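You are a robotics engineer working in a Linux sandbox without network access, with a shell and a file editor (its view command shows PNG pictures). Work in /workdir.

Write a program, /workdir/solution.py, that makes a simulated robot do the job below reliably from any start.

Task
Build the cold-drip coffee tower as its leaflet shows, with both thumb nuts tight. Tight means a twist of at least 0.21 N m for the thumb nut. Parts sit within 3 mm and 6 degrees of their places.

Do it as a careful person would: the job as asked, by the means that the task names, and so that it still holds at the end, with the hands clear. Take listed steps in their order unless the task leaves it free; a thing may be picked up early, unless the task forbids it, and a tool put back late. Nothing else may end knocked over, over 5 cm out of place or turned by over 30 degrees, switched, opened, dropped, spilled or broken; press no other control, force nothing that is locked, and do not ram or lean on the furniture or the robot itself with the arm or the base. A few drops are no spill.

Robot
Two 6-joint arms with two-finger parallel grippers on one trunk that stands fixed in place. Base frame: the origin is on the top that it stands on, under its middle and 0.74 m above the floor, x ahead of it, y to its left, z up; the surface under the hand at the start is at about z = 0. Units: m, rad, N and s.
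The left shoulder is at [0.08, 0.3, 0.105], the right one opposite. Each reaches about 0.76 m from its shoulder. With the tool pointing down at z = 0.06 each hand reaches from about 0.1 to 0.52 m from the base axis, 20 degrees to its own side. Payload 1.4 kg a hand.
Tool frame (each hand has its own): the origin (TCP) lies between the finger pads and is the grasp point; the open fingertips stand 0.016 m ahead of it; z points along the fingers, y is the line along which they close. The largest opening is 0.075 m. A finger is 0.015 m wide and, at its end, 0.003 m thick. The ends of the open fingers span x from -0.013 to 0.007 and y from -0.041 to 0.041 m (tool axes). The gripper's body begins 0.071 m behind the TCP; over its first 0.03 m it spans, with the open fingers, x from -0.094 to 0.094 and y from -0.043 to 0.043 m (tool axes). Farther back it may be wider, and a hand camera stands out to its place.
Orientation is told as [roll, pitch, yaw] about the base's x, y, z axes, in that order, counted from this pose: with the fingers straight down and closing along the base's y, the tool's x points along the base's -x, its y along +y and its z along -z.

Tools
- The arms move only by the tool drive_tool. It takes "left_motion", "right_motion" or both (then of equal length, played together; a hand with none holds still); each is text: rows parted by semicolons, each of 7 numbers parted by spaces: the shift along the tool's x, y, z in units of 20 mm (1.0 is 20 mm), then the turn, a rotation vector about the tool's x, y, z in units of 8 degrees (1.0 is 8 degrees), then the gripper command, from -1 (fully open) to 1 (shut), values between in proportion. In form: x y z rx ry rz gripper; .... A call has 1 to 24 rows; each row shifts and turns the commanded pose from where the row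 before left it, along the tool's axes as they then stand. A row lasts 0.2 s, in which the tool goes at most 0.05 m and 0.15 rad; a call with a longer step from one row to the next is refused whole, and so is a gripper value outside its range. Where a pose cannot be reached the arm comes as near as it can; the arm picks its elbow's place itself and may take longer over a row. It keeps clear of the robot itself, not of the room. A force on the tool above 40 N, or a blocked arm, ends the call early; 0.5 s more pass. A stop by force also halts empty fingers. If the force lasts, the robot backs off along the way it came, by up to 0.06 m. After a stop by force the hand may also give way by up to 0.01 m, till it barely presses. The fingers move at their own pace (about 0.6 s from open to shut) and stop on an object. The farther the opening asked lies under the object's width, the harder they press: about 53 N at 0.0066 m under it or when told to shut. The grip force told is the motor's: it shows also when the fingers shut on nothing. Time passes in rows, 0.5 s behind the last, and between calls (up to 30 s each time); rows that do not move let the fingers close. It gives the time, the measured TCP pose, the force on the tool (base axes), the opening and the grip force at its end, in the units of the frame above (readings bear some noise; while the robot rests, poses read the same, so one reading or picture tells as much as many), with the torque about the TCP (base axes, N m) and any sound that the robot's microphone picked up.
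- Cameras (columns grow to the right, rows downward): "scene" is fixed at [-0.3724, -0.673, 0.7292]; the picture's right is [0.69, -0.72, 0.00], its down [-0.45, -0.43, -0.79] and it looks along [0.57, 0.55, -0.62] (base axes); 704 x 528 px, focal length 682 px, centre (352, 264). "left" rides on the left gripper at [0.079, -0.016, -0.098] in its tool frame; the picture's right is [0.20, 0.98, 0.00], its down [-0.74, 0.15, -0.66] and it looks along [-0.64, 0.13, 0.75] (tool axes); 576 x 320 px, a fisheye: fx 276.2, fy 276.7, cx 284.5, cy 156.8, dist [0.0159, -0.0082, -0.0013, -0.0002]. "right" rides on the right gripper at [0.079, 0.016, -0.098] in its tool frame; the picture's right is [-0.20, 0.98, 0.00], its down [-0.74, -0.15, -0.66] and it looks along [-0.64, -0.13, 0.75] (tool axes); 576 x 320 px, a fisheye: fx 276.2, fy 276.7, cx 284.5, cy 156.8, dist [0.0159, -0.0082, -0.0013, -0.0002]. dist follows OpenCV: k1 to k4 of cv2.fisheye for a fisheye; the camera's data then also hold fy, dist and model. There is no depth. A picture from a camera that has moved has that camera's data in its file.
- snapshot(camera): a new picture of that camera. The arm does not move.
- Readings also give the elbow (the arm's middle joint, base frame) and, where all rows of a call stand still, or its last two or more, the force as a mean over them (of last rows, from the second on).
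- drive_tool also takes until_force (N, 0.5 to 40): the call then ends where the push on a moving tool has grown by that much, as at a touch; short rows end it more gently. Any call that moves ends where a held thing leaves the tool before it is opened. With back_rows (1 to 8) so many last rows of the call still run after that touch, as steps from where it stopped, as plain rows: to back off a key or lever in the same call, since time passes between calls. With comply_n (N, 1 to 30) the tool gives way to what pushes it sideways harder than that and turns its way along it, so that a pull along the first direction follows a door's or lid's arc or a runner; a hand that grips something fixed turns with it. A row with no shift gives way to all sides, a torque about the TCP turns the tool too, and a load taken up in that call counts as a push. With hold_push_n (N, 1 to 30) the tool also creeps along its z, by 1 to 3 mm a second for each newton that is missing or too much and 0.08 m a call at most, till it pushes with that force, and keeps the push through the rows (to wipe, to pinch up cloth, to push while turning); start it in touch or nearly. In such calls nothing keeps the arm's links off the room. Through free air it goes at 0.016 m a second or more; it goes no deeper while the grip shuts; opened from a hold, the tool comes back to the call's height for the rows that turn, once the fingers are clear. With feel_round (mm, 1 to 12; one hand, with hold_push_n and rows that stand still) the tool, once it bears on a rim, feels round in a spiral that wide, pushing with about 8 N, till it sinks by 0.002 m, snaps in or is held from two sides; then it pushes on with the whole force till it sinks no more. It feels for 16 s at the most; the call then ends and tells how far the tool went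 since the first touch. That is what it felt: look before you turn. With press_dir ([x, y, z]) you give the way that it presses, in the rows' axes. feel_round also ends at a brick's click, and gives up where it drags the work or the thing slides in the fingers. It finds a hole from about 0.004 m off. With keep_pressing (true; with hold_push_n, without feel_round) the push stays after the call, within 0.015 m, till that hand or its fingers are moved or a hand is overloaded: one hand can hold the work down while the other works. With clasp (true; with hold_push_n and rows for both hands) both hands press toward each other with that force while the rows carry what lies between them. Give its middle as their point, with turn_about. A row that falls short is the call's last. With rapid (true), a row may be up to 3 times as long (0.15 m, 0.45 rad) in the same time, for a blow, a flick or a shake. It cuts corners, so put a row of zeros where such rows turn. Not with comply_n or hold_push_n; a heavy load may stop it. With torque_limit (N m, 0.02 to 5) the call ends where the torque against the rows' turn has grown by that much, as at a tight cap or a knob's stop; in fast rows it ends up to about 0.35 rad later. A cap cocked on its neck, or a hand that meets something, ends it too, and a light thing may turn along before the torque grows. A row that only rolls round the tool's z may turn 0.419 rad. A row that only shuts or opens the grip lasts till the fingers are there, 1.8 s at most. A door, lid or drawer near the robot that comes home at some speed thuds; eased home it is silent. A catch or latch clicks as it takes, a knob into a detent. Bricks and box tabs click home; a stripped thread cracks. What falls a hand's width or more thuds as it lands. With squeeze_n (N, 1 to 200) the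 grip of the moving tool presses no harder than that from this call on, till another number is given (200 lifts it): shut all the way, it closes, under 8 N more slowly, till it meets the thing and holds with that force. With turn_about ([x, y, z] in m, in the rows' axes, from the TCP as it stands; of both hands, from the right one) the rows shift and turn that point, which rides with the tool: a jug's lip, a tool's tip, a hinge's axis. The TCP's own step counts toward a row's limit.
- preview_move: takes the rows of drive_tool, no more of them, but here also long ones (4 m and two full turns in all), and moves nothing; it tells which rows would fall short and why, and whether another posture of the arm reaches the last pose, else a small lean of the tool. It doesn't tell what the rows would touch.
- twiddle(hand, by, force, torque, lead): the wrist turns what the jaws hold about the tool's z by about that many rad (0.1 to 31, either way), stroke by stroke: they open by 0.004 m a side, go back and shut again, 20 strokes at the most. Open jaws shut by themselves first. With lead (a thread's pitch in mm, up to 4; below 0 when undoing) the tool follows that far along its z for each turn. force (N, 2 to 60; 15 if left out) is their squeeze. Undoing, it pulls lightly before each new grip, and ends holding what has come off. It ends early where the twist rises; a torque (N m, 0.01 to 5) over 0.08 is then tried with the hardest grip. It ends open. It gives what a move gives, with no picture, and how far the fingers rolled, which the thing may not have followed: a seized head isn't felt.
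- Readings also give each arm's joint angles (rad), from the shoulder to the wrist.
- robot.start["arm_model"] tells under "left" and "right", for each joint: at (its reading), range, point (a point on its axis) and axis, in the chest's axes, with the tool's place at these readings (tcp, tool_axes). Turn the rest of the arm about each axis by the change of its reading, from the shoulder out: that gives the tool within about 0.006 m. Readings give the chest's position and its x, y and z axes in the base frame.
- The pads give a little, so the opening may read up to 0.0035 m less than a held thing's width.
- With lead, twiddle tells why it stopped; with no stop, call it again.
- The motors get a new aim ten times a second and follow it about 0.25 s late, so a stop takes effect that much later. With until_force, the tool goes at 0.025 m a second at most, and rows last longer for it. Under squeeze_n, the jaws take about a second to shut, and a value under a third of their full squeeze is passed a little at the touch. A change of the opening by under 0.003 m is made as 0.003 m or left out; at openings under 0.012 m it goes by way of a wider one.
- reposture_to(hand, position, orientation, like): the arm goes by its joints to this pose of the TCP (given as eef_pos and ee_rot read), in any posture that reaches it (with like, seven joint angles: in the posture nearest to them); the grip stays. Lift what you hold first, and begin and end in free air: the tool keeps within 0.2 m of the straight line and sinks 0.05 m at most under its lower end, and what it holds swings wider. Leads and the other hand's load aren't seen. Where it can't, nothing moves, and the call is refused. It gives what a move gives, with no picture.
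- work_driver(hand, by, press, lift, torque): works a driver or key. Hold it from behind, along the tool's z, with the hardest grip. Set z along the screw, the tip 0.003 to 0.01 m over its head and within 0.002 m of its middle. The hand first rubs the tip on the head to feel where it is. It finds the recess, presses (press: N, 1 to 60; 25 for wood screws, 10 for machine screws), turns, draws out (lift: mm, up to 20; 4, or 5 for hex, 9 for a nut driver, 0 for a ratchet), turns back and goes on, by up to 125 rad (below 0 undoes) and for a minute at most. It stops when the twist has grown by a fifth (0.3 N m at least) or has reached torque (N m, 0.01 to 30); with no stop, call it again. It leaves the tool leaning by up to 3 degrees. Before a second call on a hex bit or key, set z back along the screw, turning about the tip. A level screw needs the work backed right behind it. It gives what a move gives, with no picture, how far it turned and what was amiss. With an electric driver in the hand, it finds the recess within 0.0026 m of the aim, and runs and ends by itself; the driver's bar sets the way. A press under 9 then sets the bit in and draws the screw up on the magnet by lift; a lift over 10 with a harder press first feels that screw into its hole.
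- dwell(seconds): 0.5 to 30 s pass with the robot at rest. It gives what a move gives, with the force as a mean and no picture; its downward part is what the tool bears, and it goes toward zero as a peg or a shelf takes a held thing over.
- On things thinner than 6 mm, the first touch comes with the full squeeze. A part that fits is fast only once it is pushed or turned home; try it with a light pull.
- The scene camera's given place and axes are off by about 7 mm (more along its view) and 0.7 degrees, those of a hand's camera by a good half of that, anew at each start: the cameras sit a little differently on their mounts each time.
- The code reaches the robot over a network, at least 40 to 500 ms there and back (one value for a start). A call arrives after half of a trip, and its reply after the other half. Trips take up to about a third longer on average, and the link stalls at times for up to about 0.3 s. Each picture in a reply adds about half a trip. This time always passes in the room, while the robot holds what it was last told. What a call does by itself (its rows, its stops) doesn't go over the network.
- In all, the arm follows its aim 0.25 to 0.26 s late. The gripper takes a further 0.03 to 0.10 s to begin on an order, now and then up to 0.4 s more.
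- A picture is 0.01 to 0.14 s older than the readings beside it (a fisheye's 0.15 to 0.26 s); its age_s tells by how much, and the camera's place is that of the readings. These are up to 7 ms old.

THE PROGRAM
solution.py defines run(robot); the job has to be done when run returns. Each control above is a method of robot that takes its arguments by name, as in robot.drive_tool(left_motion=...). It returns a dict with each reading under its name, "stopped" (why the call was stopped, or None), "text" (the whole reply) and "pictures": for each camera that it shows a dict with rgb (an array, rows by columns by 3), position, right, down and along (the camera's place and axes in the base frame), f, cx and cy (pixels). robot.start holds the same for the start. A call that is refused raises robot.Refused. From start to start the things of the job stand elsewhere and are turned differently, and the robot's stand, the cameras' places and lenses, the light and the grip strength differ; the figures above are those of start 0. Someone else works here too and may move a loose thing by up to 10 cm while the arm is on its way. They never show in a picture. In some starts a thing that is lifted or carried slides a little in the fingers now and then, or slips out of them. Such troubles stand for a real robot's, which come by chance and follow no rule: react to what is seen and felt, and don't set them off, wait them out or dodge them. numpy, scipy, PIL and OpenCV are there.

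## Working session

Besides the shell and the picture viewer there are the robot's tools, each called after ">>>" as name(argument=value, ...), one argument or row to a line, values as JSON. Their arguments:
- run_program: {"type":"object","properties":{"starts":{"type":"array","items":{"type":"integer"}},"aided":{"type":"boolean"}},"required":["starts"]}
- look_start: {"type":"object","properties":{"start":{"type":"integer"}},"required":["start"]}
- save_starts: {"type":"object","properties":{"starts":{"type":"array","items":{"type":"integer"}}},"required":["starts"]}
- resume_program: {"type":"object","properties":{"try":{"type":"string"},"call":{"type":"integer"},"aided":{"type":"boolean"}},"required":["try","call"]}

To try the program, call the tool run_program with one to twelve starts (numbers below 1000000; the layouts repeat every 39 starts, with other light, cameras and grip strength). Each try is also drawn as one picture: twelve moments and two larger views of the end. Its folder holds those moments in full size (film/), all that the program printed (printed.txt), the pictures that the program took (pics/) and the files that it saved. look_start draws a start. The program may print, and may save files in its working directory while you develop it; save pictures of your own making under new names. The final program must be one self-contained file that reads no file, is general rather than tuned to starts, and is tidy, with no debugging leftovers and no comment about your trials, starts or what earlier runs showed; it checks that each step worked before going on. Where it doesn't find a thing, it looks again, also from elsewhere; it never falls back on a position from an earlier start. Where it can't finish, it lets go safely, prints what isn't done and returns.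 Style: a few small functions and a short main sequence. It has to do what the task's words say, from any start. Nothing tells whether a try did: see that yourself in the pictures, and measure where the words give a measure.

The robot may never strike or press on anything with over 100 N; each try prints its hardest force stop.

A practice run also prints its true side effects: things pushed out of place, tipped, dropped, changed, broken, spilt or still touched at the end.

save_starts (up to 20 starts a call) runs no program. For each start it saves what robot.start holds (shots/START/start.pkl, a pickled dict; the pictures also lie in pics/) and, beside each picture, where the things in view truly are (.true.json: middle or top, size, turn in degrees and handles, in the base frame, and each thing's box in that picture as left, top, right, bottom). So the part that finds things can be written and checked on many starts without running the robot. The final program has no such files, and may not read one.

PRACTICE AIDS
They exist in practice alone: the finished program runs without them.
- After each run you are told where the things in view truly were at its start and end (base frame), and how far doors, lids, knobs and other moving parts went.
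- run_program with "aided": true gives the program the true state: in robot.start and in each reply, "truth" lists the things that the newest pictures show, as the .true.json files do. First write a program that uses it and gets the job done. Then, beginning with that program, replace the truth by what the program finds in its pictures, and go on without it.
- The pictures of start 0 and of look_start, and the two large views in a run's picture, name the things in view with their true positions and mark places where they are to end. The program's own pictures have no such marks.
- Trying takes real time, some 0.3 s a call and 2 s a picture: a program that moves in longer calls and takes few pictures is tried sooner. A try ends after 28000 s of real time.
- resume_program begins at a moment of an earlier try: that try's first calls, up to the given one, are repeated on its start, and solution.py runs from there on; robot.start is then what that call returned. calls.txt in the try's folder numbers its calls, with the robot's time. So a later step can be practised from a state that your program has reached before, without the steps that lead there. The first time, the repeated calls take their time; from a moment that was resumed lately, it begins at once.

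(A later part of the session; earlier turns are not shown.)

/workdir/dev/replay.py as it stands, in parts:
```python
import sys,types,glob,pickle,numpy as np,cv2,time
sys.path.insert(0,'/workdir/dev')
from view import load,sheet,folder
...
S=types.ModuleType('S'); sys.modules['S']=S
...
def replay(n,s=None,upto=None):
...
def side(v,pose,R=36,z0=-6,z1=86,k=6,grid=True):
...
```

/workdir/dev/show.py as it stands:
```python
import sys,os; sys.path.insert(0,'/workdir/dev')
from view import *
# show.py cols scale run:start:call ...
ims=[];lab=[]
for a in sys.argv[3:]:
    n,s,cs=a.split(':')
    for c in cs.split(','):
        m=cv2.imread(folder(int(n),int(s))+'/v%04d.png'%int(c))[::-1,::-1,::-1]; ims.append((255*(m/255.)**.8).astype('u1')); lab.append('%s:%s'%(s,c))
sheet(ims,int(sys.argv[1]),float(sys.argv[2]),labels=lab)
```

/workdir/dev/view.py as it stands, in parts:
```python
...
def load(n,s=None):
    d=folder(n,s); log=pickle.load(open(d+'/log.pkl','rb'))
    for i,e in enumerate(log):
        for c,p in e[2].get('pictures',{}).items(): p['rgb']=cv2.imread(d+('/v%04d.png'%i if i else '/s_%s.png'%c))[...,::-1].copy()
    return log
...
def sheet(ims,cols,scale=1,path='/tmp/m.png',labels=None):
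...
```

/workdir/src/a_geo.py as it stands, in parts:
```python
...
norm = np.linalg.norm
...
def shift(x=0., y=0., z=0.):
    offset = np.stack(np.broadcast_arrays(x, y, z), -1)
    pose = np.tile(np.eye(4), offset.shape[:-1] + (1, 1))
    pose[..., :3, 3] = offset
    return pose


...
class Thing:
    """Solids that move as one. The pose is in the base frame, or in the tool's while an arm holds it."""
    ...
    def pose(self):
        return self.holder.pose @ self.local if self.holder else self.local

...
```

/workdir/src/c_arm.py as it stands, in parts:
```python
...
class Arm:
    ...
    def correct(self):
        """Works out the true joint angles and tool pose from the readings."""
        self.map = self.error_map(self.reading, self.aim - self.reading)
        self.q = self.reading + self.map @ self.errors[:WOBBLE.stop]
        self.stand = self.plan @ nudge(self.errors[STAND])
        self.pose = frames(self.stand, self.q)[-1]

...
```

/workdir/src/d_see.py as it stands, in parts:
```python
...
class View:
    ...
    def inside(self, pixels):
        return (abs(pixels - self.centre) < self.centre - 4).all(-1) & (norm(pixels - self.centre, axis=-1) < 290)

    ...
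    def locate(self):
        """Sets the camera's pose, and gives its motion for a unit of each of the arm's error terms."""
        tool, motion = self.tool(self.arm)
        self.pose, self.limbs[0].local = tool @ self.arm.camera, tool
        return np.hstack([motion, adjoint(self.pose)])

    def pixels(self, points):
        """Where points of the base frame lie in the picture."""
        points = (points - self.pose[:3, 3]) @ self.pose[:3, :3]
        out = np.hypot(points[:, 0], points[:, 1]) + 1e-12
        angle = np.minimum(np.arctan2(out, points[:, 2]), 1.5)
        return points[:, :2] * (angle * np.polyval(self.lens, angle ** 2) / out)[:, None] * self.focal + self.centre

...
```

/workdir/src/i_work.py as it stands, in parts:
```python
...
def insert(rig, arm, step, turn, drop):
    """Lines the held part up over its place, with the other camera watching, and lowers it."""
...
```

View /tmp/m.png

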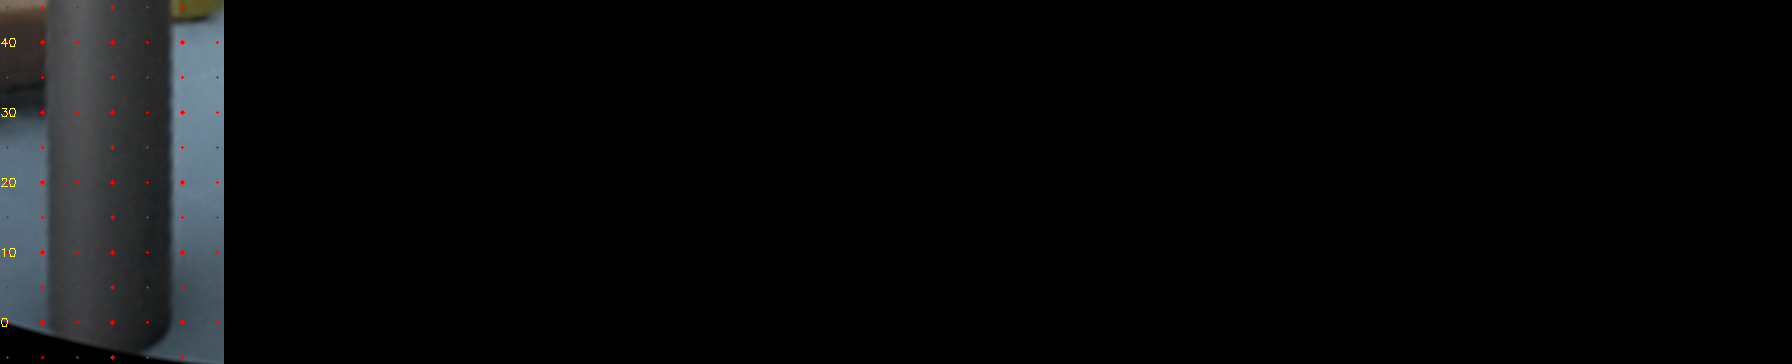

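```bash
cd /workdir; export OMP_NUM_THREADS=1 OPENBLAS_NUM_THREADS=1; python3 - <<'E'
import sys; sys.path.insert(0,'/workdir/dev')
from replay import *
rig,V,log=replay(12,35,380); d=pickle.load(open('/workdir/runs/012_start35/ck_7.pkl','rb'))
for a,x in zip(rig.arms,d['arms']): a.errors=x['errors']; a.correct()
B=[S.Thing(k,p) for k,p,_,_ in d['things'] if k=='board'][0]; ims=[]
for v in V:
    if v.i in (104,156,335,376,377,324,326,141,144):
        v.locate()
        for x,y in ((-.1,-.17),(-.035,-.17),(-.1,-.23),(-.035,-.23)):
            P=B.pose@S.shift(x,y,.01)
            if v.inside(v.pixels(P[None,:3,3]))[0] and S.norm(P[:3,3]-v.pose[:3,3])<.26: ims.append(side(v,P,R=14,z0=-4,z1=36,k=5))
sheet(ims[:20],10)
E
```

```text
Traceback (most recent call last):
  File "<stdin>", line 12, in <module>
  File "/workdir/dev/view.py", line 16, in sheet
    H=max(m.shape[0] for m in ims);W=max(m.shape[1] for m in ims)
ValueError: max() iterable argument is empty
```

View /tmp/m.png

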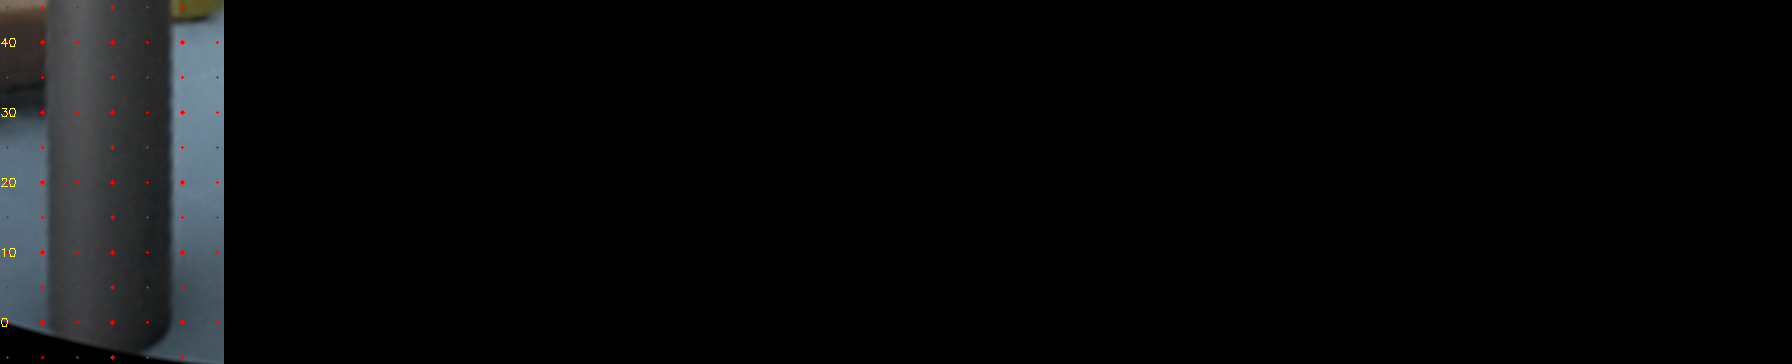

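```bash
cd /workdir; python3 dev/show.py 3 1 12:35:104,156,335,372,376,434
```

```text
(no output)
```

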